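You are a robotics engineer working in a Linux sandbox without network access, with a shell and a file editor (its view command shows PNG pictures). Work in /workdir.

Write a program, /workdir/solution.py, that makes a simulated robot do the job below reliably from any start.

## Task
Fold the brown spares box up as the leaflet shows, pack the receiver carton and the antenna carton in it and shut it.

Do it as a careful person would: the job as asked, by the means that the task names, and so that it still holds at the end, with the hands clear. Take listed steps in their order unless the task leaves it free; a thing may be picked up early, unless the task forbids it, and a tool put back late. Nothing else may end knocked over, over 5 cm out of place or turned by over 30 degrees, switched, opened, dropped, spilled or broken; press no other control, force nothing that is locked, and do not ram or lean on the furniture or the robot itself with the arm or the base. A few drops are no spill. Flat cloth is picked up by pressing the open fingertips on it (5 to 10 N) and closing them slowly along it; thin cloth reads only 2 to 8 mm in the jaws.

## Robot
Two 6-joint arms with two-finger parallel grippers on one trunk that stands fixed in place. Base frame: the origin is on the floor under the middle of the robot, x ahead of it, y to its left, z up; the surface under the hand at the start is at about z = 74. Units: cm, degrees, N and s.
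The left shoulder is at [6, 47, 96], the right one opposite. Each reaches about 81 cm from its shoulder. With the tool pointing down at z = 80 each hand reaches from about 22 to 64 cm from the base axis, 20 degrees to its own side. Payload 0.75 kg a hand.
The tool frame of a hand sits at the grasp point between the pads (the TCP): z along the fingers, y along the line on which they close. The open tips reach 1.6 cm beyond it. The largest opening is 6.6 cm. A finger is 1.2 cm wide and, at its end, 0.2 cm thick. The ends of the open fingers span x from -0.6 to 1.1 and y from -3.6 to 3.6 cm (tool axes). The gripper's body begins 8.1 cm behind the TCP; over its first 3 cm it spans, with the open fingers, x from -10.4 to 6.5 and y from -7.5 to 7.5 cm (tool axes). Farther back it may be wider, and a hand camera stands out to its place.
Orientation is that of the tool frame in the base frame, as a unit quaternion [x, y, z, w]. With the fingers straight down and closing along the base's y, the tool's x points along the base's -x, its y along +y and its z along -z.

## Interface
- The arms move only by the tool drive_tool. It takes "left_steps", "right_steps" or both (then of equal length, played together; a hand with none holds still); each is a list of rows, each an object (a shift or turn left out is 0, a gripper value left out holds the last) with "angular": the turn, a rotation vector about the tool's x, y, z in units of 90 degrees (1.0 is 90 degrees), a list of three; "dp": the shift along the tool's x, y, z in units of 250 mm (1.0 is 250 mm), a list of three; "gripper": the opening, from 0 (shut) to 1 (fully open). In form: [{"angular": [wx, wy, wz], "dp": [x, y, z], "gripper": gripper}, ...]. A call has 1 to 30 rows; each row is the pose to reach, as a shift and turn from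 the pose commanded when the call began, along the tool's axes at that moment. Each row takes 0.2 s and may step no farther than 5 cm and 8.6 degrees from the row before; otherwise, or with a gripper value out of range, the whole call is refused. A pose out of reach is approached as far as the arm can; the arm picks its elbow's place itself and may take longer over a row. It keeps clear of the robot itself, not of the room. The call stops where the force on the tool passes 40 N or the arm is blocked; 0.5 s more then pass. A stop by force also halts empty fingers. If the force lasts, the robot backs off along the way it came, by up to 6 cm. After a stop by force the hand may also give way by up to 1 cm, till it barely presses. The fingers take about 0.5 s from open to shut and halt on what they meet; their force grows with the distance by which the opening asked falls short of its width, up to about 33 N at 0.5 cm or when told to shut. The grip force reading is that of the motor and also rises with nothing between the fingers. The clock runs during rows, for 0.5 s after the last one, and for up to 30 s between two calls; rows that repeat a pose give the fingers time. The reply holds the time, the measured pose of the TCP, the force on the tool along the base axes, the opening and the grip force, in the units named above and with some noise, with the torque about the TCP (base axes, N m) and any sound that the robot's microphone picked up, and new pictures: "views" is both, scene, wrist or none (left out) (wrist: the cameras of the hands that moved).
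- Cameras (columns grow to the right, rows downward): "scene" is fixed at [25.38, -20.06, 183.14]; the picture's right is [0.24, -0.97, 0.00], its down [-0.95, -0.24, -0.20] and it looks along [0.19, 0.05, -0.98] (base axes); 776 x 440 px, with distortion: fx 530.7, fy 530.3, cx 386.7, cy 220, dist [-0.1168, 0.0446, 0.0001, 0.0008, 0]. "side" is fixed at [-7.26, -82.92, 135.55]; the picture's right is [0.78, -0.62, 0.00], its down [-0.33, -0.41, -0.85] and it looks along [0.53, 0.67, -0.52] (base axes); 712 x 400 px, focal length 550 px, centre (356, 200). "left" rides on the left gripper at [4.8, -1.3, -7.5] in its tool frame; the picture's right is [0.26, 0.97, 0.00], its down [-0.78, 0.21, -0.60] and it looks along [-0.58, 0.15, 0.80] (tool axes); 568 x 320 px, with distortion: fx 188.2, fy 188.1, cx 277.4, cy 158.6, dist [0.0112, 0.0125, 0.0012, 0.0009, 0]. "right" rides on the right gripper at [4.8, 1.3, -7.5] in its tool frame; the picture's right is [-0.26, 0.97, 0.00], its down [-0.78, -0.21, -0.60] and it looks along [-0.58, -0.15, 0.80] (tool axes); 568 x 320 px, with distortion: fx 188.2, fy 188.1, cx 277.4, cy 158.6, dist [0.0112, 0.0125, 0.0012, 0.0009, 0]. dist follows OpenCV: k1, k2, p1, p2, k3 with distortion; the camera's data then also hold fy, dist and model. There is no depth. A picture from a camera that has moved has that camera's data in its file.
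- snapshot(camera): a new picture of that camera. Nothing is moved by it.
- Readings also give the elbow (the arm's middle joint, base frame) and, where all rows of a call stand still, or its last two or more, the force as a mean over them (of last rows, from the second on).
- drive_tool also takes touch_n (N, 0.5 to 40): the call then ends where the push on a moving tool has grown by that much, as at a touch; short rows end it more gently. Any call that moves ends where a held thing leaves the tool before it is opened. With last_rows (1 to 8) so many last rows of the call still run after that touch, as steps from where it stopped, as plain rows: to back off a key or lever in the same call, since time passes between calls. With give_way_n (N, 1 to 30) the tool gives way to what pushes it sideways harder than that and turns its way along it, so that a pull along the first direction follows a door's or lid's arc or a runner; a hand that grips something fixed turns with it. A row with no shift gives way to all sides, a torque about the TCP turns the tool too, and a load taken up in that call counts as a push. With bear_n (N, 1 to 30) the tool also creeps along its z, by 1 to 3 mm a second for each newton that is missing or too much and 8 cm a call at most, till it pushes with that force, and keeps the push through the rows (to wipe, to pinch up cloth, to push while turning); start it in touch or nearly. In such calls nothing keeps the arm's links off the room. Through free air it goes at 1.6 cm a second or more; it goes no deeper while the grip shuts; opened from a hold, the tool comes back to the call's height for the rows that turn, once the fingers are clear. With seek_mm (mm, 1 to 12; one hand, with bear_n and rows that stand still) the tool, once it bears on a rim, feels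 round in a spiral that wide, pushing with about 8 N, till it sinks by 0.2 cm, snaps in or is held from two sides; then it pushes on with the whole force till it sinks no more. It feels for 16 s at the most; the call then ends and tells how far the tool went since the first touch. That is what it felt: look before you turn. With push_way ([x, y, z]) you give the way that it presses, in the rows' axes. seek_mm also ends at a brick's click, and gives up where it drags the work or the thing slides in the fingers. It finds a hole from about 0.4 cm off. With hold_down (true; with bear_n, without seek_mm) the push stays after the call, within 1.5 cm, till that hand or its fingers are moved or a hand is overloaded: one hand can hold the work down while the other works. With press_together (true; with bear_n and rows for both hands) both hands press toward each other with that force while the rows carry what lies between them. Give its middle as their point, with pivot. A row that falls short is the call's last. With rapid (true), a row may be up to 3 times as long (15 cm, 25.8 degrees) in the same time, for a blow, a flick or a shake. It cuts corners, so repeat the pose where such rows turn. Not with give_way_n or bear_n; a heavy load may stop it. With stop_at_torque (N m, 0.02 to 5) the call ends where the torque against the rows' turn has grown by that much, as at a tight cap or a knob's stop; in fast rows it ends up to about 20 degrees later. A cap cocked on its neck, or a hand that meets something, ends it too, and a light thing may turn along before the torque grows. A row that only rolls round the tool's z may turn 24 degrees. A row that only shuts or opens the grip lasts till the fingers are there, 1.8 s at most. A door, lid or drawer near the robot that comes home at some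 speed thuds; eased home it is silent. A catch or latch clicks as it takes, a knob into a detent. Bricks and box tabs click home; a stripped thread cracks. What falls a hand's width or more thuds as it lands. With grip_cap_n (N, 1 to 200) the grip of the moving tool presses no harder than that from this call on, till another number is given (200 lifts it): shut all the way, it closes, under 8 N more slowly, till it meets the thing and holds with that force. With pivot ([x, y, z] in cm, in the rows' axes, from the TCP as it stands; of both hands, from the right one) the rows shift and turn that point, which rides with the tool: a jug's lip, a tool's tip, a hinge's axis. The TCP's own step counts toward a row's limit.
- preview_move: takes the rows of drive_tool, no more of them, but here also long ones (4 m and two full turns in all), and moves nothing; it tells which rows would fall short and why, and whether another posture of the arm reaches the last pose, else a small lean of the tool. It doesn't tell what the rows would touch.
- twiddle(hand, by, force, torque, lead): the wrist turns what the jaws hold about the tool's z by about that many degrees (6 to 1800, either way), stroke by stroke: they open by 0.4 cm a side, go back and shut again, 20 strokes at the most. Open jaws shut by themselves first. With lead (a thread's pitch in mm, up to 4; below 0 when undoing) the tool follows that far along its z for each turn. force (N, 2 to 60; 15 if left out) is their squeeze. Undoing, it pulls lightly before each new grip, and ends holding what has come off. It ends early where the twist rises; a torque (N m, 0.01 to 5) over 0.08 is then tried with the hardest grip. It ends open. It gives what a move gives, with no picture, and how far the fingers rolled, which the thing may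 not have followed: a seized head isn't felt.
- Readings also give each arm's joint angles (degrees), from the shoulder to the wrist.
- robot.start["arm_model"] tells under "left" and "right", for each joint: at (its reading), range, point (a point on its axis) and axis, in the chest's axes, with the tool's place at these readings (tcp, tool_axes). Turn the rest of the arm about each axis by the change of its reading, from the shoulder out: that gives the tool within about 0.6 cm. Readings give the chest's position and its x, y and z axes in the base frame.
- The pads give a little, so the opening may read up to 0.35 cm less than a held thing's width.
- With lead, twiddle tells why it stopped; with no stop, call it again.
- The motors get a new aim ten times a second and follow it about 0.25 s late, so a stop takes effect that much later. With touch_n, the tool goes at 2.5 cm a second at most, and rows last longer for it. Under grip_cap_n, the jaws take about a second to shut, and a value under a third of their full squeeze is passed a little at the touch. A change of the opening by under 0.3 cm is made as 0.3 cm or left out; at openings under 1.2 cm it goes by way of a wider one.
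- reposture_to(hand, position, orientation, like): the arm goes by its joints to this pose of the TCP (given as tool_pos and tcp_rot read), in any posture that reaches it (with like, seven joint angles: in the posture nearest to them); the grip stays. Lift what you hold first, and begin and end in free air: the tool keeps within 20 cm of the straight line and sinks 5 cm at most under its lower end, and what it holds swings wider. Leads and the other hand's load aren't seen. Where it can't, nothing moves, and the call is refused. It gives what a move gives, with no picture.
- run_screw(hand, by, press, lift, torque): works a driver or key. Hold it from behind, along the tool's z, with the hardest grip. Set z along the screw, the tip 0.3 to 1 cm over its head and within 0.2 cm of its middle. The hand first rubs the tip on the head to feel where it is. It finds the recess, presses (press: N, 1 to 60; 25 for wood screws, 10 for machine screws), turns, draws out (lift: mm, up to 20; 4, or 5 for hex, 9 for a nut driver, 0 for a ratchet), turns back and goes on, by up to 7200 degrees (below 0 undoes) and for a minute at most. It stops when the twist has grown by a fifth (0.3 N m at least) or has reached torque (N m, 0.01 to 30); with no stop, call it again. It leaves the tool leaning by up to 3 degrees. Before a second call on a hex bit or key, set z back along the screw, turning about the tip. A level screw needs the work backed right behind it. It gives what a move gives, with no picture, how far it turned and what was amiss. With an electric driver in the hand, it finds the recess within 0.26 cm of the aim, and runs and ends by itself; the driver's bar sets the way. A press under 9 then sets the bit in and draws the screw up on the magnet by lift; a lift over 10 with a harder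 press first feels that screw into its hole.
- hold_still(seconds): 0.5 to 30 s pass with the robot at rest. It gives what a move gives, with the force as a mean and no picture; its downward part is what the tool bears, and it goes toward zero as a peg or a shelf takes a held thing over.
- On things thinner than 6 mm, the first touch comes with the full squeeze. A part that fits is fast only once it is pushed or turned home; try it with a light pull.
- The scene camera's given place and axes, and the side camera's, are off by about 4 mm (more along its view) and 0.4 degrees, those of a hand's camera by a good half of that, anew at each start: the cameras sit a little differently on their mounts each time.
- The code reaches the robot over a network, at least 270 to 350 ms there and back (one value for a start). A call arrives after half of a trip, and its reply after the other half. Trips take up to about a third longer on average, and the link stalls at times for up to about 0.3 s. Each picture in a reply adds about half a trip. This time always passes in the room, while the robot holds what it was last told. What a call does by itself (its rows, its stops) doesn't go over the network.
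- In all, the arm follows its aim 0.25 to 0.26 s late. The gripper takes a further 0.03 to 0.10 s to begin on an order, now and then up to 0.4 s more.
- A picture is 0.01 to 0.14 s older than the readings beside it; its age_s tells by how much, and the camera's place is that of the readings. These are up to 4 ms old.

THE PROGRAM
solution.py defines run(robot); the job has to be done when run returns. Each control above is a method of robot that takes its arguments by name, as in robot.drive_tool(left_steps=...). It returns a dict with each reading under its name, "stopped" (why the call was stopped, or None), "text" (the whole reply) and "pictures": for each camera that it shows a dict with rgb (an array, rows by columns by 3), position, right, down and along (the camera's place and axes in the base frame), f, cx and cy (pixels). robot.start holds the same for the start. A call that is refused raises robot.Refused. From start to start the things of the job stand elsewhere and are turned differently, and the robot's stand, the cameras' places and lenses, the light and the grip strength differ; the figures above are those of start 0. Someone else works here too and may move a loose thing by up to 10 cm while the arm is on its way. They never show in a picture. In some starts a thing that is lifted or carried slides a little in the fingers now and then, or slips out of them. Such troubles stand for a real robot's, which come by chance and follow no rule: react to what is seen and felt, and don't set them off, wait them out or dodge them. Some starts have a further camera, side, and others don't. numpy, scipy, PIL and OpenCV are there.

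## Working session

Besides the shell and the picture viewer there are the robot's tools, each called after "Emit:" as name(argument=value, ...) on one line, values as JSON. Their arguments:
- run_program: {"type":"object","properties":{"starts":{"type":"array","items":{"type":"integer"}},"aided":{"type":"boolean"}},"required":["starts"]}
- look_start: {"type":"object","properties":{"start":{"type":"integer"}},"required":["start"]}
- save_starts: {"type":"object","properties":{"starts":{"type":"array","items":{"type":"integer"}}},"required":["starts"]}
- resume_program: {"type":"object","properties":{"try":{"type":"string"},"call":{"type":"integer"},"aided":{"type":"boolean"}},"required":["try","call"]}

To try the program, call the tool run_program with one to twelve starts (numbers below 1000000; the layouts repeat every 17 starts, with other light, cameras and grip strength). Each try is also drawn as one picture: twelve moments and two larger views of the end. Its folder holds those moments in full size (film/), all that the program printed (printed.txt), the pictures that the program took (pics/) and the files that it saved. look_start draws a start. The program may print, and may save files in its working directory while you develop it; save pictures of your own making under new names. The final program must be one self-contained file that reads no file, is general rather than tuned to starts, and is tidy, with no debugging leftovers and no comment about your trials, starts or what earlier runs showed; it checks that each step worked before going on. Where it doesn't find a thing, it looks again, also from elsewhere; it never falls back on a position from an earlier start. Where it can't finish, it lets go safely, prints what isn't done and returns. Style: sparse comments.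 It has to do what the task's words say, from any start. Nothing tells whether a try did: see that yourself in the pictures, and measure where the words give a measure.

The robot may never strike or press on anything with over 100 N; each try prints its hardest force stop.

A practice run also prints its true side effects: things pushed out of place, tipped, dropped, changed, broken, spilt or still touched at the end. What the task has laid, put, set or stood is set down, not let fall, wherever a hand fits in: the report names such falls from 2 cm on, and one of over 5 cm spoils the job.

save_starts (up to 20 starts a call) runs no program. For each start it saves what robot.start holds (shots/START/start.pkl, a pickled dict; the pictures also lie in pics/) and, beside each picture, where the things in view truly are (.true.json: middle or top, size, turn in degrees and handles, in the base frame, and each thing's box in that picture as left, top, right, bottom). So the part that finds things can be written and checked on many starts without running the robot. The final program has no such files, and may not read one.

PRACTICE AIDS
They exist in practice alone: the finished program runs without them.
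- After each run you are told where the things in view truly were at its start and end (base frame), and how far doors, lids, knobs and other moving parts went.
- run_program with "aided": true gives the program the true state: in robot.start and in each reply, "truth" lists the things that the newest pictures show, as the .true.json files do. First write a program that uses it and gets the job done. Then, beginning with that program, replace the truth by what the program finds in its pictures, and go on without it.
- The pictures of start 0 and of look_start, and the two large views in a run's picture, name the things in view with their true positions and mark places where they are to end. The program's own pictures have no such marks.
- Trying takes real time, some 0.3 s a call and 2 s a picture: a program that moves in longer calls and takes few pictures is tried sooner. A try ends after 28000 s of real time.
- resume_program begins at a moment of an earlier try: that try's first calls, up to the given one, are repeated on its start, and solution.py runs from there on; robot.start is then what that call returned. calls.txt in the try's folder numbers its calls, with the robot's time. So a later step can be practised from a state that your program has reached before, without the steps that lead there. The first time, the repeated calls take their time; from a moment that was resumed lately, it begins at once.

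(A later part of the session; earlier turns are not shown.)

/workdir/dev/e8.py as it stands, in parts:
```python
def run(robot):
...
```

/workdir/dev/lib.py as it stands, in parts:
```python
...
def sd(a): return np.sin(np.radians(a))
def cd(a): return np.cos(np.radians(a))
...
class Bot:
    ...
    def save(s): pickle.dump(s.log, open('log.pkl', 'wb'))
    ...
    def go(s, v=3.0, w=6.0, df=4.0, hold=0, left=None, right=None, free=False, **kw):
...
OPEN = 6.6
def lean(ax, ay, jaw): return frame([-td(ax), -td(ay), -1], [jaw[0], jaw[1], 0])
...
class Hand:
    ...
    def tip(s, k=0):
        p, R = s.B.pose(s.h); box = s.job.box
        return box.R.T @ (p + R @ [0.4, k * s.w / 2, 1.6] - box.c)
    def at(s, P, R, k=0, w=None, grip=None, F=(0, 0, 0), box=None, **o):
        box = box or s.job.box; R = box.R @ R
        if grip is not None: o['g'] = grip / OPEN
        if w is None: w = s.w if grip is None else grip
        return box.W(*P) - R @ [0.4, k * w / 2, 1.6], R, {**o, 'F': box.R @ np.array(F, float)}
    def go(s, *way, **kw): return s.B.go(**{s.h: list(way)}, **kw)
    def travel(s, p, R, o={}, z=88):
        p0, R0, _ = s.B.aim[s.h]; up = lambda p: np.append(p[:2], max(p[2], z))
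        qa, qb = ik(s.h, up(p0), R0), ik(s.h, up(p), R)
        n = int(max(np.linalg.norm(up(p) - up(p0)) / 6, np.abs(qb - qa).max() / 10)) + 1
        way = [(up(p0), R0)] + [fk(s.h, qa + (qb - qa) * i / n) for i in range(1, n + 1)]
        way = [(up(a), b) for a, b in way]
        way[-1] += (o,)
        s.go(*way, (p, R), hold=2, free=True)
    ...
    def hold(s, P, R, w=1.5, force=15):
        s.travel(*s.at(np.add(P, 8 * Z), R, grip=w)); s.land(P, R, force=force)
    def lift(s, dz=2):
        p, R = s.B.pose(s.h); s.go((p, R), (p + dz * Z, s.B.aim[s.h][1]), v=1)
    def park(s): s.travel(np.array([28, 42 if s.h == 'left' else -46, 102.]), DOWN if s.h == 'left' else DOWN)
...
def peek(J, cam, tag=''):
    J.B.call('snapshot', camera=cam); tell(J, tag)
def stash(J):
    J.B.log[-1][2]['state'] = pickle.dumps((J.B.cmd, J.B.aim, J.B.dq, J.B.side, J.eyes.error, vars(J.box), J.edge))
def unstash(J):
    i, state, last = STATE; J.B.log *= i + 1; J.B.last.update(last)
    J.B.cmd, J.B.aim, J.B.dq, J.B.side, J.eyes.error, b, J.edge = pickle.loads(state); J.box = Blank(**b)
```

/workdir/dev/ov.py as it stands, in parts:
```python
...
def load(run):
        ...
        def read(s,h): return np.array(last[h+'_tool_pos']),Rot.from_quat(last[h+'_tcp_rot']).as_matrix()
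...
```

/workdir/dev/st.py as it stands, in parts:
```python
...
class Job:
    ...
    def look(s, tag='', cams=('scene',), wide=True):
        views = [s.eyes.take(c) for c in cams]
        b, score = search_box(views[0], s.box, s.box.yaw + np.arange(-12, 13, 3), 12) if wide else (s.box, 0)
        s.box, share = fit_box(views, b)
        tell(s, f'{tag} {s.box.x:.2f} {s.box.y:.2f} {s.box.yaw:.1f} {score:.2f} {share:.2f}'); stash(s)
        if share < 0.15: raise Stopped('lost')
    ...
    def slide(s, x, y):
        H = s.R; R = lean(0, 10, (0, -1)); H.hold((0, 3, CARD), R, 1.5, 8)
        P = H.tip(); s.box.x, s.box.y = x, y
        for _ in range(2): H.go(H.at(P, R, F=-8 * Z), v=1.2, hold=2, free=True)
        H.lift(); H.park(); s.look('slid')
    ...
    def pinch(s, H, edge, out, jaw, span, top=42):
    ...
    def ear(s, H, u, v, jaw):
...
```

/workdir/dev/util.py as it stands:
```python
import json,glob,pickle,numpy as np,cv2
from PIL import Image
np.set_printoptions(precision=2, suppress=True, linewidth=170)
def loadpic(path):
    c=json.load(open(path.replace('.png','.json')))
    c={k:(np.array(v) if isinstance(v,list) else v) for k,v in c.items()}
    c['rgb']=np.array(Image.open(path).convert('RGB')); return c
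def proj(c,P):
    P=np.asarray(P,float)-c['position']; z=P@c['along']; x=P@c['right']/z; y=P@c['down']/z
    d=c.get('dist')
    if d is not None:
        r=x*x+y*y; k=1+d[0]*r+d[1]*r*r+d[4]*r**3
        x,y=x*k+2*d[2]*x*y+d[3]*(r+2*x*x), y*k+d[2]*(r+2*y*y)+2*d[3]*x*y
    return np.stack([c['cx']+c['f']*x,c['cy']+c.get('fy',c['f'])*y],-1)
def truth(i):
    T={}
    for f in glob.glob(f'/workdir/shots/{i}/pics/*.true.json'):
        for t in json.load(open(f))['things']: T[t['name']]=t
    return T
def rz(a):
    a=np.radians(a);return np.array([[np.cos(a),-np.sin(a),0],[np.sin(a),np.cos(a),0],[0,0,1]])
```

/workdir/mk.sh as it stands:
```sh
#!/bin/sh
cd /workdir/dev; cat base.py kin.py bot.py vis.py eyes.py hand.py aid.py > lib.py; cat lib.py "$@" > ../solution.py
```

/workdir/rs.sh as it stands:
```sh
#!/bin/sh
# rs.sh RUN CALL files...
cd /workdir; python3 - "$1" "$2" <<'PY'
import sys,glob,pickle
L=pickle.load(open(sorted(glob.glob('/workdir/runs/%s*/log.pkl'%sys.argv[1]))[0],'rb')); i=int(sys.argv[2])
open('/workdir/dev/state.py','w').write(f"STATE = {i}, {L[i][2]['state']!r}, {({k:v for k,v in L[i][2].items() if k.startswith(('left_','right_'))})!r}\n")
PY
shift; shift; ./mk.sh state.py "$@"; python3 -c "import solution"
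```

```bash
cd /workdir; cat dev/aid.py; cat dev/st.py 2>/dev/null || cat st.py; cat dev/e8.py 2>/dev/null || cat e8.py; cat dev/fl.py dev/ov.py
```

```text
SHORT = {'right side': ('side', 1), 'left side': ('side', -1), 'right front ear': ('ear', 1, -1), 'right back ear': ('ear', 1, 1), 'left front ear': ('ear', -1, -1), 'left back ear': ('ear', -1, 1),
         'front wall': 'front', 'wall top': 'top', 'inner wall': 'inner', 'back wall': 'back', 'lid': 'lid', 'right lid wing': ('wing', 1), 'left lid wing': ('wing', -1), 'lid flap': 'flap'}
def nick(k): return k[:3] if isinstance(k, str) else k[0][0].upper() + 'NF'[k[1] < 0] + ('' if len(k) < 3 else 'bf'[k[2] < 0])
def true_state(r):
    T = {t['name']: t for t in r.get('truth', [])}
    return T.get('brown spares box'), {SHORT[n[17:]]: t['now'] for n, t in T.items() if 'now' in t and n[17:] in SHORT}, T
def tell(J, tag=''):
    b, f, _ = true_state(J.B.last)
    print(f'[{len(J.B.log)-1}]', tag, '|', *((*b['centre'][:2], b['yaw'] % 360, f"t{b['tilt']}" if b['tilt'] else '') if b else ()), ' '.join(f'{nick(k)}={a:.0f}' for k, a in f.items() if abs(a) > 1.5))
def peek(J, cam, tag=''):
    J.B.call('snapshot', camera=cam); tell(J, tag)
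def stash(J):
    J.B.log[-1][2]['state'] = pickle.dumps((J.B.cmd, J.B.aim, J.B.dq, J.B.side, J.eyes.error, vars(J.box), J.edge))
def unstash(J):
    i, state, last = STATE; J.B.log *= i + 1; J.B.last.update(last)
    J.B.cmd, J.B.aim, J.B.dq, J.B.side, J.eyes.error, b, J.edge = pickle.loads(state); J.box = Blank(**b)
WORK_Y = -8
class Job:
    def __init__(s, robot):
        s.B = Bot(robot); s.eyes = Eyes(s.B); s.L, s.R = Hand(s, 'left'), Hand(s, 'right')
        s.box = Blank(40, -12, 180); s.edge = 23
    def find_blank(s):
        s.L.park(); s.R.park(); v = s.eyes.take('scene')
        s.box, score = search_box(v, s.box, np.arange(0, 360, 3), 45)
        s.box, share = fit_box([v], s.box); s.edge = table_edge(Map(v))
        tell(s, f'found {s.box.x:.2f} {s.box.y:.2f} {s.box.yaw:.1f} {score:.2f} {share:.2f} edge {s.edge}')
    def look(s, tag='', cams=('scene',), wide=True):
        views = [s.eyes.take(c) for c in cams]
        b, score = search_box(views[0], s.box, s.box.yaw + np.arange(-12, 13, 3), 12) if wide else (s.box, 0)
        s.box, share = fit_box(views, b)
        tell(s, f'{tag} {s.box.x:.2f} {s.box.y:.2f} {s.box.yaw:.1f} {score:.2f} {share:.2f}'); stash(s)
        if share < 0.15: raise Stopped('lost')
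    def survey(s, H, keys, P, R):
        H.travel(*H.at(P, R, grip=OPEN)); v = s.eyes.take(H.h); true = true_state(s.B.last)[1]
        s.box, share = fit_box([v], s.box); out = ''
        for k in keys:
            a, score = crease_angle([v], s.box, k, np.arange(0, 150, 1.5)); s.box.fold[k] = true.get(k, a)
            out += f' {nick(k)}={a:.0f}({score:.2f})'
        tell(s, f'survey {s.box.x:.2f} {s.box.y:.2f} {s.box.yaw:.1f} {share:.2f}{out}'); stash(s)
    def calibrate(s, hands):
        views = [s.eyes.take('scene')]
        for H in hands:
            for jaw, x, y in (((1, 0), 0, 10), ((0, -1), 4, 12), ((-1, 0), 0, 4)):
                for ax, ay, z in ((-22, 0, 10), (22, -22, 15), (0, 25, 12)):
                    if H is s.L: ay -= 15
                    for k in np.arange(0, 1.01, 0.1):
                        p, R, o = H.at((x, y - 12 * (H is s.L), z), lean(ax, ay, jaw), grip=OPEN)
                        p[:2] += k * 20 * unit(SH[H.h][:2] + [20, 0] - p[:2]); p[0] = max(p[0], 31)
                        if reachable(H.h, p, R):
                            H.travel(p, R, o, z=90); views.append(s.eyes.take(H.h)); break
            H.park()
        s.box = s.eyes.calibrate(views, s.box)
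        tell(s, f'{s.box.x:.2f} {s.box.y:.2f} {s.box.yaw:.1f}'); stash(s)
    def slide(s, x, y):
        H = s.R; R = lean(0, 10, (0, -1)); H.hold((0, 3, CARD), R, 1.5, 8)
        P = H.tip(); s.box.x, s.box.y = x, y
        for _ in range(2): H.go(H.at(P, R, F=-8 * Z), v=1.2, hold=2, free=True)
        H.lift(); H.park(); s.look('slid')
    def square(s, x, y):
        grips = [(s.L, (0, -11.5, CARD), lean(0, -25, (0, -1))), (s.R, (0, 19, CARD), lean(0, 10, (0, -1)))]
        for H, P, R in grips: H.hold(P, R, 1.5, 7)
        b = s.box; steps = [Blank(b.x, b.y, a) for a in np.linspace(b.yaw, 180, 8)] + [Blank(x, y, 180)]
        s.B.go(**{H.h: [H.at(H.tip(), R, F=-7 * Z, box=b, n=2 if b is not steps[-1] else 10) for b in steps] for H, P, R in grips}, hold=2)
        s.box = Blank(x, y, 180, b.fold)
        for H, P, R in grips: H.lift(); H.park()
        s.look('square')
    def pinch(s, H, edge, out, jaw, span, top=42):
        out = np.array([*out, 0.]); k = np.sign(np.dot(out[:2], jaw)); axis = np.cross(out, Z)
        w = min(span + 0.9, OPEN); ori = lambda a: rot(axis, a - np.degrees(0.33 / w)) @ lean(0, 0, jaw)
        P = np.array([*edge, CARD]) - (w - 0.3) * out; N = -19 * Z - 4 * out
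        H.travel(*H.at(P + 7 * Z, ori(0), -k, grip=w)); H.land(P, ori(0), -k, 19)
        P = H.tip(-k)
        H.go(H.at(P, ori(0), -k, w - 0.35, grip=w - 1.05, F=N), hold=4, grip_cap_n=11)
        log = []
        for a in np.arange(6, top + 1, 6):
            P[2] = H.tip(-k)[2]; r = H.go(H.at(P, ori(a), -k, H.w, grip=w - 1.4 if a == 30 else None, F=N), w=3, hold=1, grip_cap_n=11 if a < 24 else 8)
            log.append((H.w, r[H.h + '_grasp_force']))
            if r[H.h + '_grasp_force'] < 1.5: break
        peek(s, H.h, f' rolled {H.tip(-k)} {log}')
        P = H.tip(-k)
        H.go(H.at(P, ori(a), -k, F=-3 * Z, n=3), H.at(P + 0.6 * Z, ori(a), -k, grip=OPEN, n=2), hold=1, grip_cap_n=200)
        H.go(H.at(P + 3 * Z - out, ori(a - 10), -k), H.at(P + 7 * Z, ori(0), -k), v=1.5)
    def side(s, u, wait):
        H = s.R; jaw = (-1, 0); k = -u; R = lean(0, 15, jaw); y = 3; a0 = 17
        s.L.hold((0, -6, CARD), lean(0, -35, (1, 0)), force=18)
        def way(a):
            r = 5.7 if a < 90 else 4.4; drop = 1.3 * (a < 90)
            return (u * (8.15 + r * cd(a) + .15 * sd(a)), y, 0.15 + r * sd(a) - .15 * cd(a) - drop)
        H.travel(*H.at((u * 14.6, y, 7), R, k, grip=OPEN))
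        H.go(H.at((u * 14.6, y, 0.6), R, k), v=1.5, hold=2, free=True)
        H.go(H.at(way(a0), R, k, F=-5 * u * X), v=.5, hold=2)
        H.go(*[H.at(way(a), R, k, F=-5 * u * X) for a in (30, 45, 60)], v=.6, hold=1); peek(s, H.h, f'carry {H.tip(k)}')
        H.go(H.at(way(80), R, k), H.at(way(90), R, k), H.at(way(105), R, k), v=1, hold=1, free=True)
        s.box.fold['side', u] = 92; s.look(f'mid {H.tip(k)}', (H.h, 'scene'), False)
        H.go(H.at(way(120), R, k), v=1, hold=1, free=True)
        for a in (133, 133): H.go(H.at(way(a), R, k), hold=2, free=True)
        s.B.call('hold_still', seconds=wait)
        peek(s, H.h, f'over {H.tip(k)}')
        H.go(*[H.at(way(a), R, k) for a in (120, 105, 90)], H.at((u * 10.7, y, 4.8), R, k), H.at((u * 10.7, y, 8), R, k), v=1.5)
        s.box.fold['side', u] = 76; s.L.lift(); s.L.park(); H.park(); s.look('rest')
    def ear(s, H, u, v, jaw):
        R = lean(-15 * u, 18 * v, jaw); side = s.box.fold['side', u]
        def way(a, off=0.5, t=2.6):
            e = 4.3 * cd(a) + off * sd(a); n = 4.3 * sd(a) - off * cd(a)
            return np.array([u * (8.15 + t * cd(side) - n * sd(side)), v * (8.35 + e), 0.15 + t * sd(side) + n * cd(side)])
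        P = way(0, 3.7); P[2] = 2.6
        H.travel(*H.at(P + 6 * Z, R, grip=0)); H.go(H.at(P, R), v=1.5, hold=1, free=True)
        H.go(*[H.at(way(a), R) for a in range(0, 91, 15)], v=1, hold=1, free=True); peek(s, H.h, f'ear {H.tip() - way(90)}')
        H.go(*[H.at(way(a), R) for a in (105, 120, 135)], v=1, hold=1, free=True)
        H.go(H.at(way(150), R), hold=3, free=True); peek(s, H.h, f'ear {H.tip() - way(150)}')
        H.go(*[H.at(way(a), R) for a in (130, 115, 100, 85, 70)], H.at(way(70) + 6 * Z, R), v=1.5); s.box.fold['ear', u, v] = 87
def table_edge(M):
    bare = np.mean((M.warm & (M.lum > -0.4))[:, 80:-80], 1)
    return GRID[np.argmax(bare > 0.35), 0, 0]
def run(robot):
    J = Job(robot); L, R = J.L, J.R; unstash(J); J.box.fold = {('side', 1): 76, ('side', -1): 76}
    SIDES = [('side', 1), ('side', -1)]
    try:
        J.look(); J.slide(max(38, J.edge + 10), WORK_Y)
        J.survey(R, SIDES, (0, 0, 13), lean(0, 25, (-1, 0)))
        L.hold((0, -12, 0.3), lean(0, -30, (-1, 0)))
        J.ear(R, 1, 1, (-1, 0)); J.ear(R, -1, 1, (-1, 0)); L.lift(); L.park()
        J.survey(R, SIDES + [('ear', 1, 1), ('ear', -1, 1)], (0, 8, 13), lean(0, 25, (-1, 0)))
        R.hold((0, 2, 0.3), lean(0, 25, (-1, 0)))
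        J.ear(L, 1, -1, (1, 0)); J.ear(L, -1, -1, (1, 0)); R.lift(); R.park()
        J.survey(L, SIDES + [('ear', 1, -1), ('ear', -1, -1)], (0, -8, 13), lean(0, -25, (1, 0)))
        L.park(); J.look()
    finally:
        J.B.save()
import sys,glob; sys.path.insert(0,'/workdir/dev')
from lib import *
L=pickle.load(open(sorted(glob.glob('/workdir/runs/%s*/log.pkl'%sys.argv[1]))[0],'rb'))
h=sys.argv[2]; a,b=int(sys.argv[3]),int(sys.argv[4])
for i,(n,ar,r,cmd,aim,dq) in enumerate(L):
    if not a<=i<=b or h+'_tool_pos' not in r or n=='snapshot': continue
    q=ik(h,np.array(r[h+'_tool_pos']),Rot.from_quat(r[h+'_tcp_rot']).as_matrix()); p,R=fk(h,q+dq[h]); w=r[h+'_grip_width']
    t=[p+R@[.4,k*w/2,1.6]-[0,0,74] for k in (-1,1)]
    print(i,'tips',*t,'err',p-aim[h][0],np.round(rvec(R@aim[h][1].T),1),'F',np.round(r.get(h+'_mean force',r[h+'_wrist_force'])),'ask',np.round(aim[h][2]),'w',w,r[h+'_grasp_force'],(r['stopped'] or '')[:200])
import sys,glob; sys.path.insert(0,'/workdir/dev')
from cal import *
def load(run):
    run=sorted(glob.glob(f'/workdir/runs/{run}*'))[0] if not run.startswith('/') else run
    L=pickle.load(open(run+'/log.pkl','rb')); files=sorted(f for f in glob.glob(run+'/pics/*.png') if not f.split('/')[-1].startswith('000'))
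    files.sort(key=lambda f:int(f.split('/')[-1].split('_')[0]))
    idx=[(j,c) for j,e in enumerate(L) if e[0]!='start' for c in e[2]['cams']]
    files=files[len(files)-len(idx):]; out={}; last={}
    for j,e in enumerate(L):
        last={**last,**e[2]}
        for (jj,c),f in zip(idx,files):
            if jj==j: out[j]=(c,f,last)
    return L,out
def view(L,pics,j):
    c,f,last=pics[j]; assert c in f
    k=next(i for i in list(range(j,len(L)))+list(range(j,0,-1)) if 'state' in L[i][2]); st=pickle.loads(L[k][2]['state'])
    class B:
        def call(s,*a,**k): return {'pictures':{c:loadpic(f)}}
        def read(s,h): return np.array(last[h+'_tool_pos']),Rot.from_quat(last[h+'_tcp_rot']).as_matrix()
    E=Eyes(B()); E.error=st[4]; return E.take(c),Blank(**st[5]),true_state(L[j][2])
def wire(v,box,s=1.6):
    im=cv2.resize(v.rgb.astype(np.uint8),None,fx=s,fy=s,interpolation=cv2.INTER_CUBIC); F=box.frames()
    for k,(R,t) in F.items():
        P=BORDERS[k][:,0]@R.T+t; ok=box.depth(v.p,P,F,k)>0.99
        for q in v.project(P[ok]): cv2.circle(im,tuple(np.int32((q+.5)*s-.5)),1,(255,0,255),-1)
    return im
if __name__=='__main__':
    L,pics=load(sys.argv[1]); ims=[]
    for j in sys.argv[2:]:
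        v,box,(b,f,_)=view(L,pics,int(j.strip('r'))); box.fold.update(f)
        ims.append(wire(v,box,1.6 if v.cam!='scene' else 1.17) if 'r' not in j else cv2.resize(v.rgb.astype(np.uint8),(909,512)))
    tile(ims,2)
```

View /workdir/start0/pics/000_scene.png

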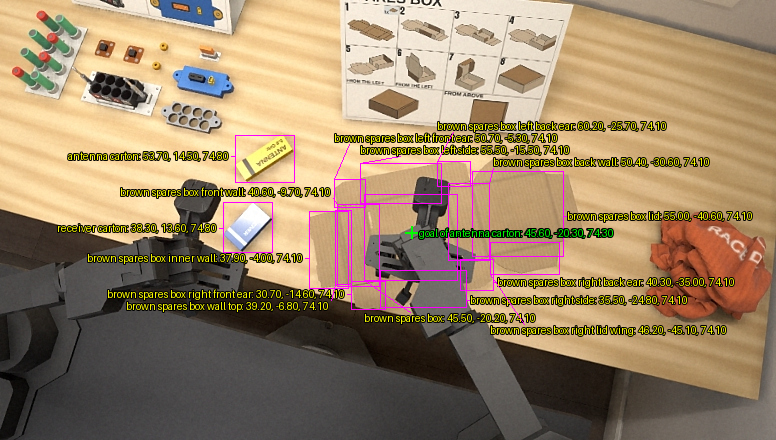

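View /workdir/start0/pics/000_side.png

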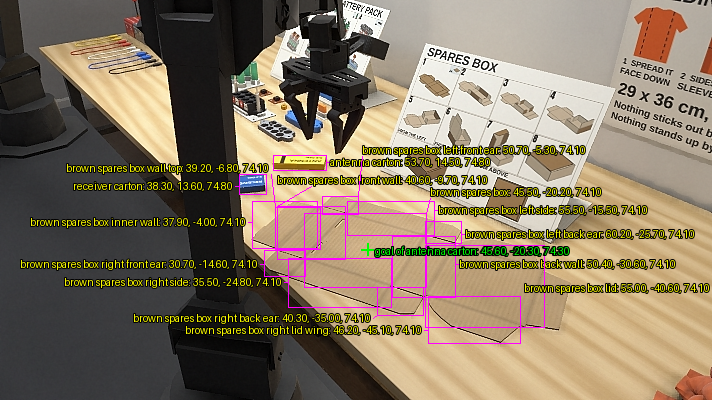

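```bash
cd /workdir; ls -la *.png pics runs/023_start10 runs/023_start10/film; cat dev/e9.py; cat dev/cal.py | head -40; cat dev/mont.py; python3 -c "
import json;print(json.dumps(json.load(open('shots/0/pics/000_scene.true.json')))[:3500])" 2>/dev/null || ls shots/0 shots/0/*
```

```text
-rw-r--r-- 1 agent agent  964879 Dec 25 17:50 a.png
-rw-r--r-- 1 agent agent 1262658 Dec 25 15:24 b.png
-rw-r--r-- 1 agent agent 3912771 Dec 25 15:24 m0.png
-rw-r--r-- 1 agent agent 3338155 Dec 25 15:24 m1.png
-rw-r--r-- 1 agent agent 2499310 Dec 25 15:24 m2.png

pics:
total 8
drwxr-xr-x 2 agent agent 4096 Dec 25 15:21 .
drwxr-xr-x 7 agent agent 4096 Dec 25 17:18 ..

runs/023_start10:
total 1960
drwxr-xr-x  4 agent agent    4096 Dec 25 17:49 .
drwxr-xr-x 26 agent agent    4096 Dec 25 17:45 ..
-rw-r--r--  1 agent agent    5518 Jan  1  1970 calls.txt
drwxr-xr-x  2 agent agent    4096 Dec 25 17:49 film
-rw-r--r--  1 agent agent 1493098 Jan  1  1970 film.png
-rw-r--r--  1 agent agent  441547 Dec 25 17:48 log.pkl
drwxr-xr-x  2 agent agent    4096 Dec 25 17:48 pics
-rw-r--r--  1 agent agent    1054 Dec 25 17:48 printed.txt
-rw-r--r--  1 agent agent   37525 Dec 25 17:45 solution.py

runs/023_start10/film:
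total 3460
drwxr-xr-x 2 agent agent   4096 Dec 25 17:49 .
drwxr-xr-x 4 agent agent   4096 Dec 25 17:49 ..
-rw-r--r-- 1 agent agent 299330 Jan  1  1970 00_377s.png
-rw-r--r-- 1 agent agent 284914 Jan  1  1970 01_398s.png
-rw-r--r-- 1 agent agent 285768 Jan  1  1970 02_436s.png
-rw-r--r-- 1 agent agent 299882 Jan  1  1970 03_458s.png
-rw-r--r-- 1 agent agent 299871 Jan  1  1970 04_459s.png
-rw-r--r-- 1 agent agent 288087 Jan  1  1970 05_483s.png
-rw-r--r-- 1 agent agent 288884 Jan  1  1970 06_510s.png
-rw-r--r-- 1 agent agent 287840 Jan  1  1970 07_539s.png
-rw-r--r-- 1 agent agent 286080 Jan  1  1970 08_571s.png
-rw-r--r-- 1 agent agent 285461 Jan  1  1970 09_601s.png
-rw-r--r-- 1 agent agent 300818 Jan  1  1970 10_626s.png
-rw-r--r-- 1 agent agent 300535 Jan  1  1970 11_626s.png
def run(robot):
    J = s = Job(robot); L, R = J.L, J.R; unstash(J)
    try:
        u = -1; H = s.R; jaw = (-1, 0); k = -u; R = lean(0, 15, jaw); y = 3; a0 = 17
        s.L.hold((0, -6, CARD), lean(0, -35, (1, 0)), force=18)
        def way(a):
            r = 5.7 if a < 90 else 4.4; drop = 1.3 * (a < 90)
            return (u * (8.15 + r * cd(a) + .15 * sd(a)), y, 0.15 + r * sd(a) - .15 * cd(a) - drop)
        H.travel(*H.at((u * 14.6, y, 7), R, k, grip=4))
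        H.go(H.at((u * 14.6, y, 0.6), R, k), v=1.5, hold=2, free=True)
        for a in (17, 21, 25, 29, 33, 37, 41, 50, 60):
            r = H.go(H.at(way(a), R, k, F=-6 * u * X), v=.5, hold=2)
            F = s.box.R.T @ r.get(H.h + '_mean force', r[H.h + '_wrist_force']); g = r[H.h + '_grasp_force']
            r = s.B.call('snapshot', camera=H.h); b, fold, _ = true_state(r); t = fold.get(('side', -1), 0)
            print(a, H.tip(k), H.w, g, np.round(F), b['centre'][:2], b['yaw'], t, np.array([8.15 + 5.7 * cd(t), 0.15 + 5.7 * sd(t)]))
    finally:
        J.B.save()
import sys,glob; sys.path.insert(0,'/workdir/dev')
from lib import *
from util import loadpic
def shots(run):
    L=pickle.load(open(run+'/log.pkl','rb')); files=[f for f in sorted(glob.glob(run+'/pics/*.png')) if not f.split('/')[-1].startswith('000')]
    out=[]; last={}; i=0
    for j,(n,a,r,cmd,aim) in enumerate(L):
        last={**last,**r}
        if j and r['cams']:
            for c in r['cams']:
                out.append((j,c,files[i],dict(last),cmd)); assert c in files[i],(c,files[i]); i+=1
    return out
def draw(v,box,uv=None,s=2):
    im=cv2.resize(v.rgb.astype(np.uint8),None,fx=s,fy=s,interpolation=cv2.INTER_CUBIC)
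    P,T,N=box.place(box.outline(v.p))
    for q in v.project(P): cv2.circle(im,tuple(np.int32((q+.5)*s-.5)),1,(255,0,255),-1)
    if uv is not None:
        for q in uv: cv2.circle(im,tuple(np.int32((q+.5)*s-.5)),1,(0,255,0),-1)
    return im
def tile(ims,cols,out='/workdir/a.png'):
    h=max(i.shape[0] for i in ims); w=max(i.shape[1] for i in ims); M=np.zeros(((len(ims)+cols-1)//cols*h,cols*w,3),np.uint8)
    for j,i in enumerate(ims): M[j//cols*h:j//cols*h+i.shape[0],j%cols*w:j%cols*w+i.shape[1]]=i
    cv2.imwrite(out,M[...,::-1])
if __name__=='__main__':
    import time
    run=sys.argv[1]; box=Blank(*map(float,sys.argv[2:5])); ims=[]; data=[]
    for j,c,f,last,cmd in shots(run):
        v=View(loadpic(f)); p0,R0=v.p.copy(),v.R.copy(); t=time.time()
        P,uv,n,r=aim_camera(v,box,8 if c!='scene' else 1)
        if c!='scene':
            p=np.array(last[c+'_tool_pos']); R=Rot.from_quat(last[c+'_tcp_rot']).as_matrix(); D=v.R@R0.T
            tip=p+1.6*R[:,2]; dt=v.p+D@(tip-p0)-tip
            print(j,c[0],len(r),'%.2f'%r.std(),'tip',dt,'rot(tool)',np.round(R.T@rvec(D),1),'q',np.round(ik(c,p,R)))
            data.append((c,p,R,p0,R0,v.p,v.R,P,uv,n,cmd[c],v.f,v.c,v.dist))
        else: print(c,len(r),r.std(),v.p-p0,rvec(v.R@R0.T),time.time()-t)
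        ims.append(draw(v,box,uv,1))
    pickle.dump(data,open(run+'/cal.pkl','wb'))
    tile(ims[0:36:3],3)
import sys
from PIL import Image, ImageDraw
def mont(files,out,cols=2,scale=1.0,crop=None):
    ims=[]
    for f in files:
        im=Image.open(f).convert('RGB')
        if crop: im=im.crop(crop)
        im=im.resize((int(im.width*scale),int(im.height*scale)),Image.LANCZOS)
        ImageDraw.Draw(im).text((3,3),f.split('/')[-1],fill=(255,0,255)); ims.append(im)
    w=max(i.width for i in ims);h=max(i.height for i in ims);rows=(len(ims)+cols-1)//cols
    M=Image.new('RGB',(w*cols,h*rows))
    for j,im in enumerate(ims): M.paste(im,((j%cols)*w,(j//cols)*h))
    M.save(out)
if __name__=='__main__':
    a=sys.argv[1:]; cols=int(a[0]); sc=float(a[1]); crop=None
    if ',' in a[2]: crop=tuple(map(int,a.pop(2).split(',')))
    mont(a[2:],'/workdir/a.png',cols,sc,crop)
{"time_s": 0.0, "things": [{"name": "brown spares box", "centre": [45.5, -20.2, 74.1], "size": [16.3, 17.3, 0.3], "yaw": -155.0, "tilt": 0, "foot_top_z": [74.0, 74.3], "box": [364, 194, 457, 280]}, {"name": "receiver carton", "centre": [38.3, 13.6, 74.8], "size": [9.2, 5.2, 1.6], "yaw": 153.0, "tilt": 0, "foot_top_z": [74.0, 75.6], "box": [223, 202, 272, 252]}, {"name": "brown spares box inside", "top": [45.6, -20.3, 74.3], "size": [13.6, 13.6], "yaw": -155.0}, {"name": "antenna carton", "centre": [53.7, 14.5, 74.8], "size": [12.0, 4.2, 1.6], "yaw": 139.0, "tilt": 0, "foot_top_z": [74.0, 75.6], "box": [235, 135, 294, 182]}, {"name": "brown spares box right side", "centre": [35.5, -24.8, 74.1], "moves": "turns", "axis": [-0.42, 0.91, 0.0], "pivot": [38.1, -23.6, 74.1], "now": -0.0, "shut_open": [90.0, 0.0], "box": [380, 270, 466, 307]}, {"name": "brown spares box right front ear", "centre": [30.7, -14.6, 74.1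], "handles": [[30.2, -12.4, 74.1]], "moves": "turns", "axis": [0.91, 0.42, 0.0], "pivot": [31.9, -17.3, 74.1], "now": -0.0, "shut_open": [90.0, 0.0], "box": [351, 281, 385, 309]}, {"name": "brown spares box right back ear", "centre": [40.3, -35.0, 74.1], "handles": [[41.6, -36.9, 74.1]], "moves": "turns", "axis": [-0.91, -0.42, 0.0], "pivot": [39.0, -32.4, 74.1], "now": 0.0, "shut_open": [90.0, 0.0], "box": [460, 259, 493, 290]}, {"name": "brown spares box front wall", "centre": [40.6, -9.7, 74.1], "moves": "turns", "axis": [0.91, 0.42, 0.0], "pivot": [41.8, -12.3, 74.1], "now": -0.0, "shut_open": [90.0, 0.0], "box": [337, 204, 379, 286]}, {"name": "brown spares box wall top", "centre": [39.2, -6.8, 74.1], "moves": "turns", "axis": [0.91, 0.42, 0.0], "pivot": [39.4, -7.2, 74.1], "now": -0.0, "shut_open": [90.0, 0.0], "box": [335, 210, 351, 284]}, {"name": "brown spares box back wall", "centre": [50.4, -30.6, 74.1], "moves": "turns", "axis": [-0.91, -0.42, 0.0], "pivot": [49.2, -28.0, 74.1], "now": -0.0, "shut_open": [90.0, 0.0], "box": [448, 183, 489, 260]}, {"name": "brown spares box inner wall", "centre": [37.9, -4.0, 74.1], "handles": [[37.1, -2.2, 74.1]], "moves": "turns", "axis": [0.91, 0.42, 0.0], "pivot": [39.1, -6.5, 74.1], "now": -0.0, "shut_open": [90.0, 0.0], "box": [309, 211, 348, 288]}, {"name": "brown spares box left side", "centre": [55.5, -15.5, 74.1], "moves": "turns", "axis": [0.42, -0.91, 0.0], "pivot": [52.9, -16.7, 74.1], "now": -0.0, "shut_open": [90.0, 0.0], "box": [360, 163, 441, 203]}, {"name": "brown spares box left front ear", "centre": [50.7, -5.3, 74.1], "handles": [[48.7, -3.7, 74.1]], "moves": "turns", "axis": [0.91, 0.42, 0.0], "pivot": [52.0, -7.9, 74.1], "now": -0.0, "shut_open": [90.0, 0.0], "box": [334, 179, 365, 207]}, {"name": "brown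 spares box left back ear", "centre": [60.2, -25.7, 74.1], "handles": [[60.2, -28.2, 74.1]], "moves": "turns", "axis": [-0.91, -0.42, 0.0], "pivot": [59.0, -23.0, 74.1], "now": 0.0, "shut_open": [90.0, 0.0], "box": [437, 161, 470, 186]}, {"name": "brown spares box right lid wing", "centre": [46.2, -45.1, 74.1], "handles": [[45.1, -47.1, 74.1]], "moves": "turns", "axis": [-0.42, 0.91, 0.0], "pivot": [48.1, -43.8, 74.1], "now": 0.0, "shut_open": [90.0, 0.0], "box": [490, 242, 559, 274]}, {"name": "brown spares box lid", "centre": [55.0, -40.6, 74.1], "moves": "turns", "axis": [-0.91, -0.42, 0.0], "pivot": [51.6, -33.2, 74.1], "now": 0.0, "shut_open": [90.0, 0.0], "box": [472, 171, 563, 256]}]}
```

```bash
cd /workdir; ls shots/0 shots/0/pics shots/5/pics; python3 - <<'E'
import cv2,glob
ims=[]
import numpy as np
f=sorted(glob.glob('runs/0*/film/*.png'))
print(len(f))
im=cv2.imread('shots/0/pics/000_side.png'); print(im.shape)
a=cv2.resize(im[30:260,390:630],None,fx=4,fy=4,interpolation=cv2.INTER_CUBIC)
im=cv2.imread('shots/0/pics/000_scene.png')
b=cv2.resize(im[0:130,335:580],None,fx=4,fy=4,interpolation=cv2.INTER_CUBIC)
M=np.zeros((920,960+980,3),np.uint8); M[:920,:960]=a; M[:520,960:]=b
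cv2.imwrite('a.png',M)
E
```

```text
shots/0:
pics
start.pkl

shots/0/pics:
000_left.json
000_left.png
000_left.true.json
000_right.json
000_right.png
000_right.true.json
000_scene.json
000_scene.png
000_scene.true.json
000_side.json
000_side.png
000_side.true.json

shots/5/pics:
000_left.json
000_left.png
000_left.true.json
000_right.json
000_right.png
000_right.true.json
000_scene.json
000_scene.png
000_scene.true.json
000_side.json
000_side.png
000_side.true.json
288
(400, 712, 3)
```

View /workdir/a.png

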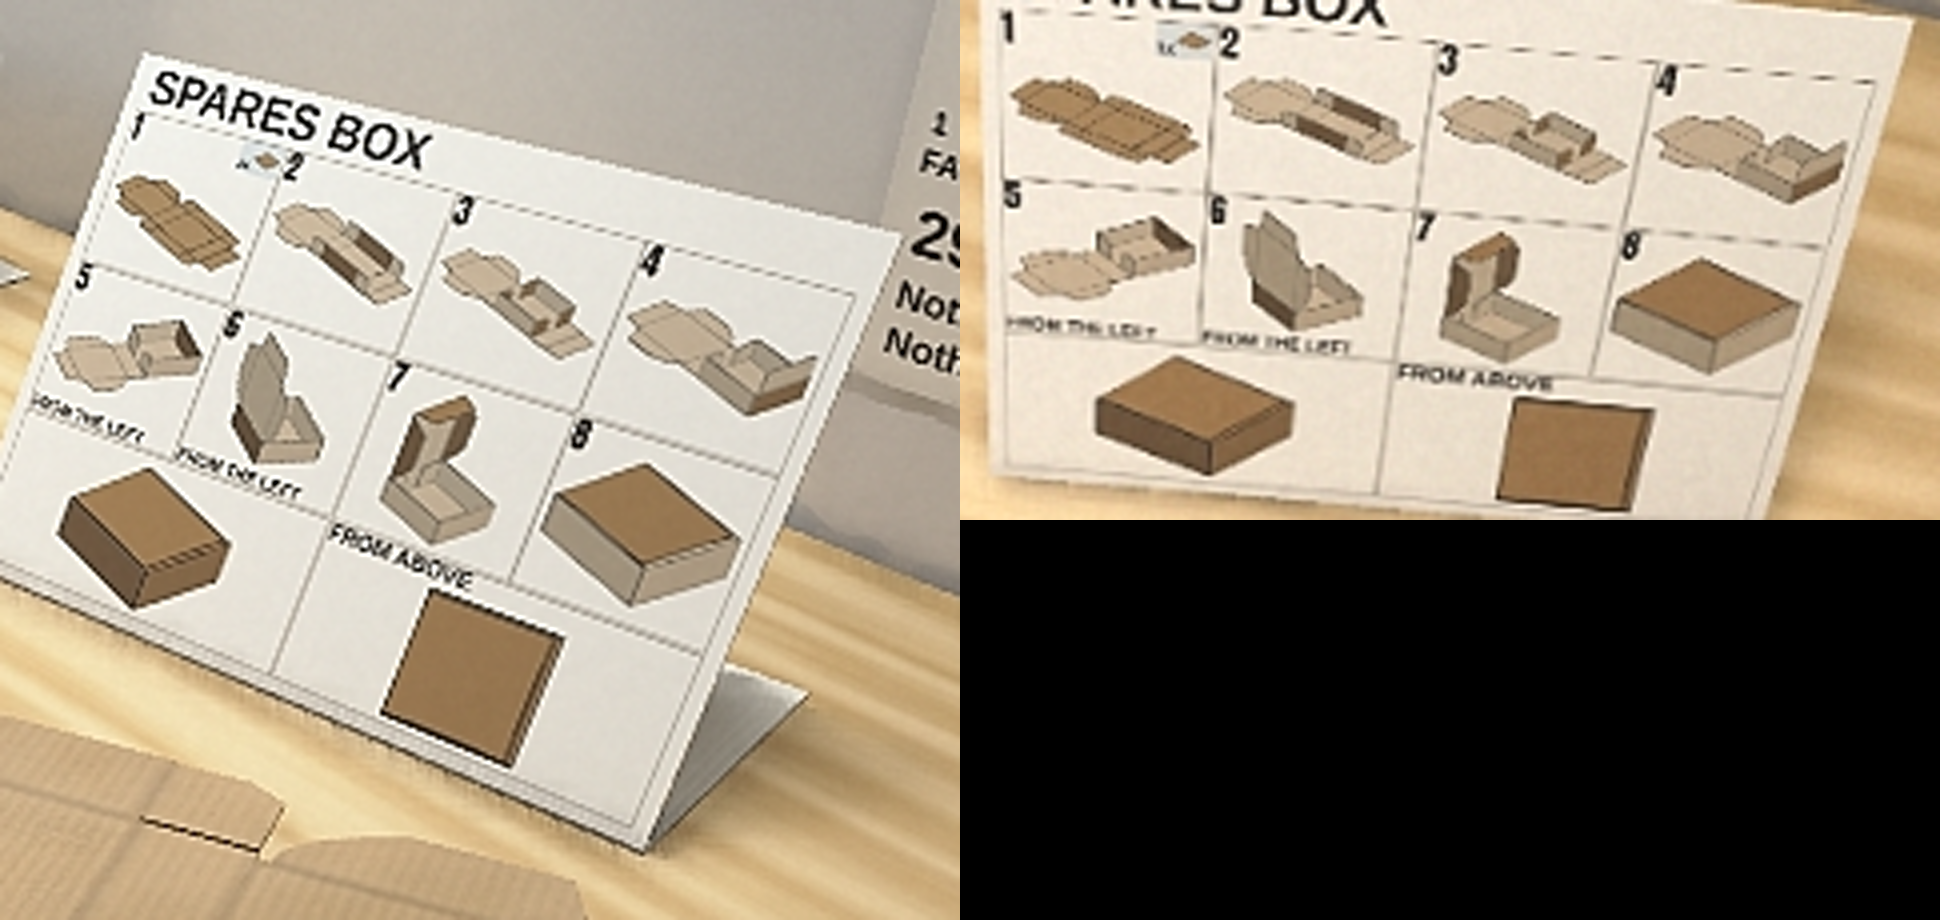

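```bash
cd /workdir; python3 - <<'E'
s=open('dev/st.py').read()
a=s.index("    def ear("); b=s.index("def table_edge")
s=s[:a]+'''    def ear(s, H, u, v):
        R = lean(0, 40 * v, (v, 0)); side = s.box.fold['side', u]
        def way(a, off=0.45, t=0.9):
            r = np.interp(a, [90, 148], [5.2, 4.6])
            e = r * cd(a) + off * sd(a); n = r * sd(a) - off * cd(a)
            return np.array([u * (8.15 + t * cd(side) - n * sd(side)), v * (8.35 + e), max(1.1, 0.15 + t * sd(side) + n * cd(side))])
        P = way(0, 2.4)
        H.travel(*H.at(P + 7 * Z, R, grip=0)); H.go(H.at(P, R), v=1.5, hold=1, free=True)
        H.go(*[H.at(way(a), R) for a in range(0, 46, 15)], v=1, hold=1, free=True); peek(s, 'scene', f'ear {H.tip() - way(45)}')
        H.go(*[H.at(way(a), R) for a in range(60, 136, 15)], v=1, hold=1, free=True)
        H.go(H.at(way(146), R), hold=3, free=True); peek(s, H.h, f'ear {H.tip() - way(146)}')
        H.go(*[H.at(way(a), R) for a in (130, 115, 100, 85, 70, 60)], H.at(way(60) + 6 * Z, R), v=1.5); s.box.fold['ear', u, v] = 84
    def front(s):
        H = s.L; jaw = (0, -1); k = -1
        def way(a, b, c, d=3.8):
            P = np.array([0, -8.7, 0.15])
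            for r, t in ((5.68, a), (0.72, a + b), (d, a + b + c), (0.15, a + b + c - 90)): P += r * np.array([0, -cd(t), sd(t)])
            return P
        R = lean(0, -50, jaw)
        H.travel(*H.at((0, -22, 7), R, k, grip=0)); H.go(H.at((0, -22, 0.7), R, k), v=1.5, hold=2, free=True)
        H.go(H.at((0, -19.3, 0.7), R, k), H.at(way(15, 10, 10), R, k), H.at(way(30, 12, 12), R, k), v=.7, hold=1, free=True); peek(s, H.h, 'a30')
        H.go(H.at(way(45, 14, 13), R, k, grip=0), H.at(way(60, 18, 16), R, k, grip=0), v=.7, hold=1, free=True); peek(s, H.h, 'a60')
        H.go(H.at(way(75, 22, 20), R, k, grip=2, n=4), H.at(way(90, 28, 25), R, k, grip=4, n=4), hold=1, free=True); peek(s, H.h, 'a90'); peek(s, 'scene'); stash(s)
        for b, tilt in ((37, 45), (45, 37), (56, 20), (67, 5), (78, 0), (86, 0)):
            P = way(90, b, b); w = (P[1] + 8.85) / cd(tilt); R = lean(0, -tilt, jaw)
            r = H.go(H.at(P, R, k, grip=min(w, OPEN), n=5), hold=1); peek(s, H.h, f'b{b} {H.tip(k) - P} {H.tip(-k)} {r["left_grasp_force"]}')
        r = H.go(H.at(P, R, k, grip=0, w=1), hold=4, grip_cap_n=15); peek(s, H.h, f'shut {H.w}')
        H.go(H.at(P, R, k, grip=3, w=1), hold=3, grip_cap_n=200); peek(s, H.h, f'open {H.w}'); H.lift(6)
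'''+s[b:]
open('dev/st.py','w').write(s)
open('dev/e8.py','w').write('''def run(robot):
    J = Job(robot); L, R = J.L, J.R; unstash(J); J.box.fold = {('side', 1): 76, ('side', -1): 76}
    try:
        J.slide(max(38, J.edge + 10), -1)
        J.pinch(L, (0, -20.6), (0, -1), (0, -1), 5.7); L.park(); J.box.fold['inner'] = 18; J.look('pinched')
        L.hold((0, -4, 0.3), lean(0, -35, (0, -1)))
        J.ear(R, 1, 1); J.ear(R, -1, 1); L.lift(); L.park(); R.park(); J.look()
        R.hold((0, 11.5, 0.3), lean(0, 25, (0, -1)))
        J.ear(L, 1, -1); J.ear(L, -1, -1); R.lift(); R.park(); L.park(); J.look()
        R.hold((0, 4, 0.3), lean(0, 25, (-1, 0))); J.front(); R.lift(); R.park(); L.park(); J.look()
    finally:
        J.B.save()
''')
E
./rs.sh 023 191 st.py e8.py; grep -n "^191\|^ *191" runs/023_start10/calls.txt; cat runs/023_start10/printed.txt | head -5
```

```text
191:191 483.6 s snapshot
[181]  34.02 -7.96 178.3 0.71 0.75 | 34.2 -7.9 178.0  
[191] slid 38.25 -7.68 176.7 0.76 0.82 | 38.5 -7.6 177.0  
[194] survey 38.42 -7.61 176.6 0.21 SN=112(0.05) SF=78(0.10) | 38.5 -7.6 177.0  SF=78 SN=76
[204] ear [ 0.34 -0.14 -0.12] | 38.9 -8.0 177.0  SN=133 SF=78
[207] ear [-0.32 -0.09  0.13] | 38.9 -8.0 177.0  SN=126 SF=78
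```

Emit:
resume_program(try="runs/023_start10", call=191, aided=true)

```text
start 10: the program crashed; ended at 540 s after 26 calls; force stops 0; side effects: spares box roll is still touched; picture: runs/024_start10/film.png
truly, at the start (base frame, cm): brown spares box middle [40.5, 1.8, 74.1], turned 164.0 degrees; receiver carton middle [33.3, 29.1, 74.8], turned -5.0 degrees; brown spares box inside top [40.5, 1.6, 74.3], turned 164.0 degrees; antenna carton middle [49.5, 30.0, 74.8], turned -103.0 degrees; brown spares box back wall middle [37.4, -9.3, 74.1], turned to -0.0 degrees (shut 90.0, open 0.0); brown spares box right back ear middle [26.9, -6.0, 74.1], turned to 0.0 degrees (shut 90.0, open 0.0); brown spares box right side middle [29.9, 4.8, 74.1], turned to -0.0 degrees (shut 90.0, open 0.0); brown spares box left back ear middle [48.0, -12.1, 74.1], turned to 0.0 degrees (shut 90.0, open 0.0); brown spares box left side middle [51.1, -1.3, 74.1], turned to -0.0 degrees (shut 90.0, open 0.0); brown spares box lid middle [34.3, -19.9, 74.1], turned to 0.0 degrees (shut 90.0, open 0.0); brown spares box right lid wing middle [24.7, -17.5, 74.1], turned to 0.0 degrees (shut 90.0, open 0.0); brown spares box front wall middle [43.7, 12.8, 74.1], turned to -0.0 degrees (shut 90.0, open 0.0); brown spares box right front ear middle [33.1, 15.6, 74.1], turned to -0.0 degrees (shut 90.0, open 0.0); brown spares box wall top middle [44.6, 15.9, 74.1], turned to -0.0 degrees (shut 90.0, open 0.0); brown spares box left lid wing middle [43.8, -23.0, 74.1], turned to 0.0 degrees (shut 90.0, open 0.0); brown spares box left front ear middle [54.2, 9.5, 74.1], turned to -0.0 degrees (shut 90.0, open 0.0)
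truly, at the end (base frame, cm): brown spares box middle [39.0, -1.9, 74.2], turned 176.0 degrees; receiver carton middle [33.3, 29.1, 74.8], turned -5.0 degrees; brown spares box inside top [39.0, -2.0, 74.3], turned 176.0 degrees; antenna carton middle [49.5, 30.0, 74.8], turned -103.0 degrees; brown spares box inner wall middle [40.3, 15.8, 74.9], turned to 15.1 degrees (shut 90.0, open 0.0); brown spares box wall top middle [40.0, 12.8, 74.1], turned to 0.1 degrees (shut 90.0, open 0.0); brown spares box front wall middle [39.8, 9.6, 74.2], turned to -0.1 degrees (shut 90.0, open 0.0); brown spares box left front ear middle [48.5, 8.7, 76.9], turned to 0.0 degrees (shut 90.0, open 0.0); brown spares box right front ear middle [30.9, 10.0, 76.9], turned to -1.1 degrees (shut 90.0, open 0.0); brown spares box left side middle [47.7, -2.5, 77.0], turned to 78.1 degrees (shut 90.0, open 0.0); brown spares box right side middle [30.1, -1.2, 76.9], turned to 75.7 degrees (shut 90.0, open 0.0); brown spares box back wall middle [38.1, -13.4, 74.1], turned to 0.0 degrees (shut 90.0, open 0.0); brown spares box left back ear middle [46.9, -13.7, 76.9], turned to 0.1 degrees (shut 90.0, open 0.0); brown spares box right back ear middle [29.3, -12.5, 76.9], turned to -1.1 degrees (shut 90.0, open 0.0); brown spares box lid flap middle [36.6, -34.8, 74.2], turned to 0.1 degrees (shut 90.0, open 0.0); brown spares box right lid wing middle [27.4, -24.0, 74.2], turned to 0.3 degrees (shut 90.0, open 0.0)
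truly, parts that move: brown spares box back wall turns from 90 (shut) to 0 (open) degrees: -0 at the start, -0 to 0.2 on the way, 0 at the end; brown spares box right back ear turns from 90 (shut) to 0 (open) degrees: 0 at the start, -1.2 to 0 on the way, -1.1 at the end; brown spares box right side turns from 90 (shut) to 0 (open) degrees: -0 at the start, -0 to 76.1 on the way, 75.7 at the end; brown spares box left back ear turns from 90 (shut) to 0 (open) degrees: 0 at the start, 0 to 0.1 on the way, 0.1 at the end; brown spares box left side turns from 90 (shut) to 0 (open) degrees: -0 at the start, -0 to 79 on the way, 78.1 at the end; brown spares box lid turns from 90 (shut) to 0 (open) degrees: 0 at the start, -0.2 to 0 on the way, -0 at the end; brown spares box right lid wing turns from 90 (shut) to 0 (open) degrees: 0 at the start, 0 to 0.3 on the way, 0.3 at the end; brown spares box front wall turns from 90 (shut) to 0 (open) degrees: -0 at the start, -0.2 to 0.2 on the way, -0.1 at the end
[202] slid 38.81 -1.49 176.1 0.83 0.89 | 39.0 -1.4 176.0  
[216]  rolled [ -0.15 -14.47   0.5 ] [(6.14, 10.0), (6.13, 9.3), (6.1, 10.7), (6.06, 7.8), (6.02, 6.6), (5.95, 7.3), (5.87, 7.7)] | 39.1 -1.3 176.0  inn=37 top=11 SF=78 SN=76
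Traceback (most recent call last):
  File "solution.py", line 526, in run
    J.pinch(L, (0, -20.6), (0, -1), (0, -1), 5.7); L.park(); J.box.fold['inner'] = 18; J.look('pinched')
    ~~~~~~~^^^^^^^^^^^^^^^^^^^^^^^^^^^^^^^^^^^^^^
  File "solution.py", line 471, in pinch
    H.go(H.at(P, ori(a), -k, F=-3 * Z, n=3), H.at(P + 0.6 * Z, ori(a), -k, grip=OPEN, n=2), hold=1, grip_cap_n=200)
    ~~~~^^^^^^^^^^^^^^^^^^^^^^^^^^^^^^^^^^^^^^^^^^^^^^^^^^^^^^^^^^^^^^^^^^^^^^^^^^^^^^^^^^^^^^^^^^^^^^^^^^^^^^^^^^^
  File "solution.py", line 370, in go
    def go(s, *way, **kw): return s.B.go(**{s.h: list(way)}, **kw)
                                  ~~~~~~^^^^^^^^^^^^^^^^^^^^^^^^^^
  File "solution.py", line 109, in go
    raise Stopped(r['stopped'])
<run_path>.Stopped: stopped in row 2 (left hand): the held thing left the tool; the commanded pose is now the measured one
```

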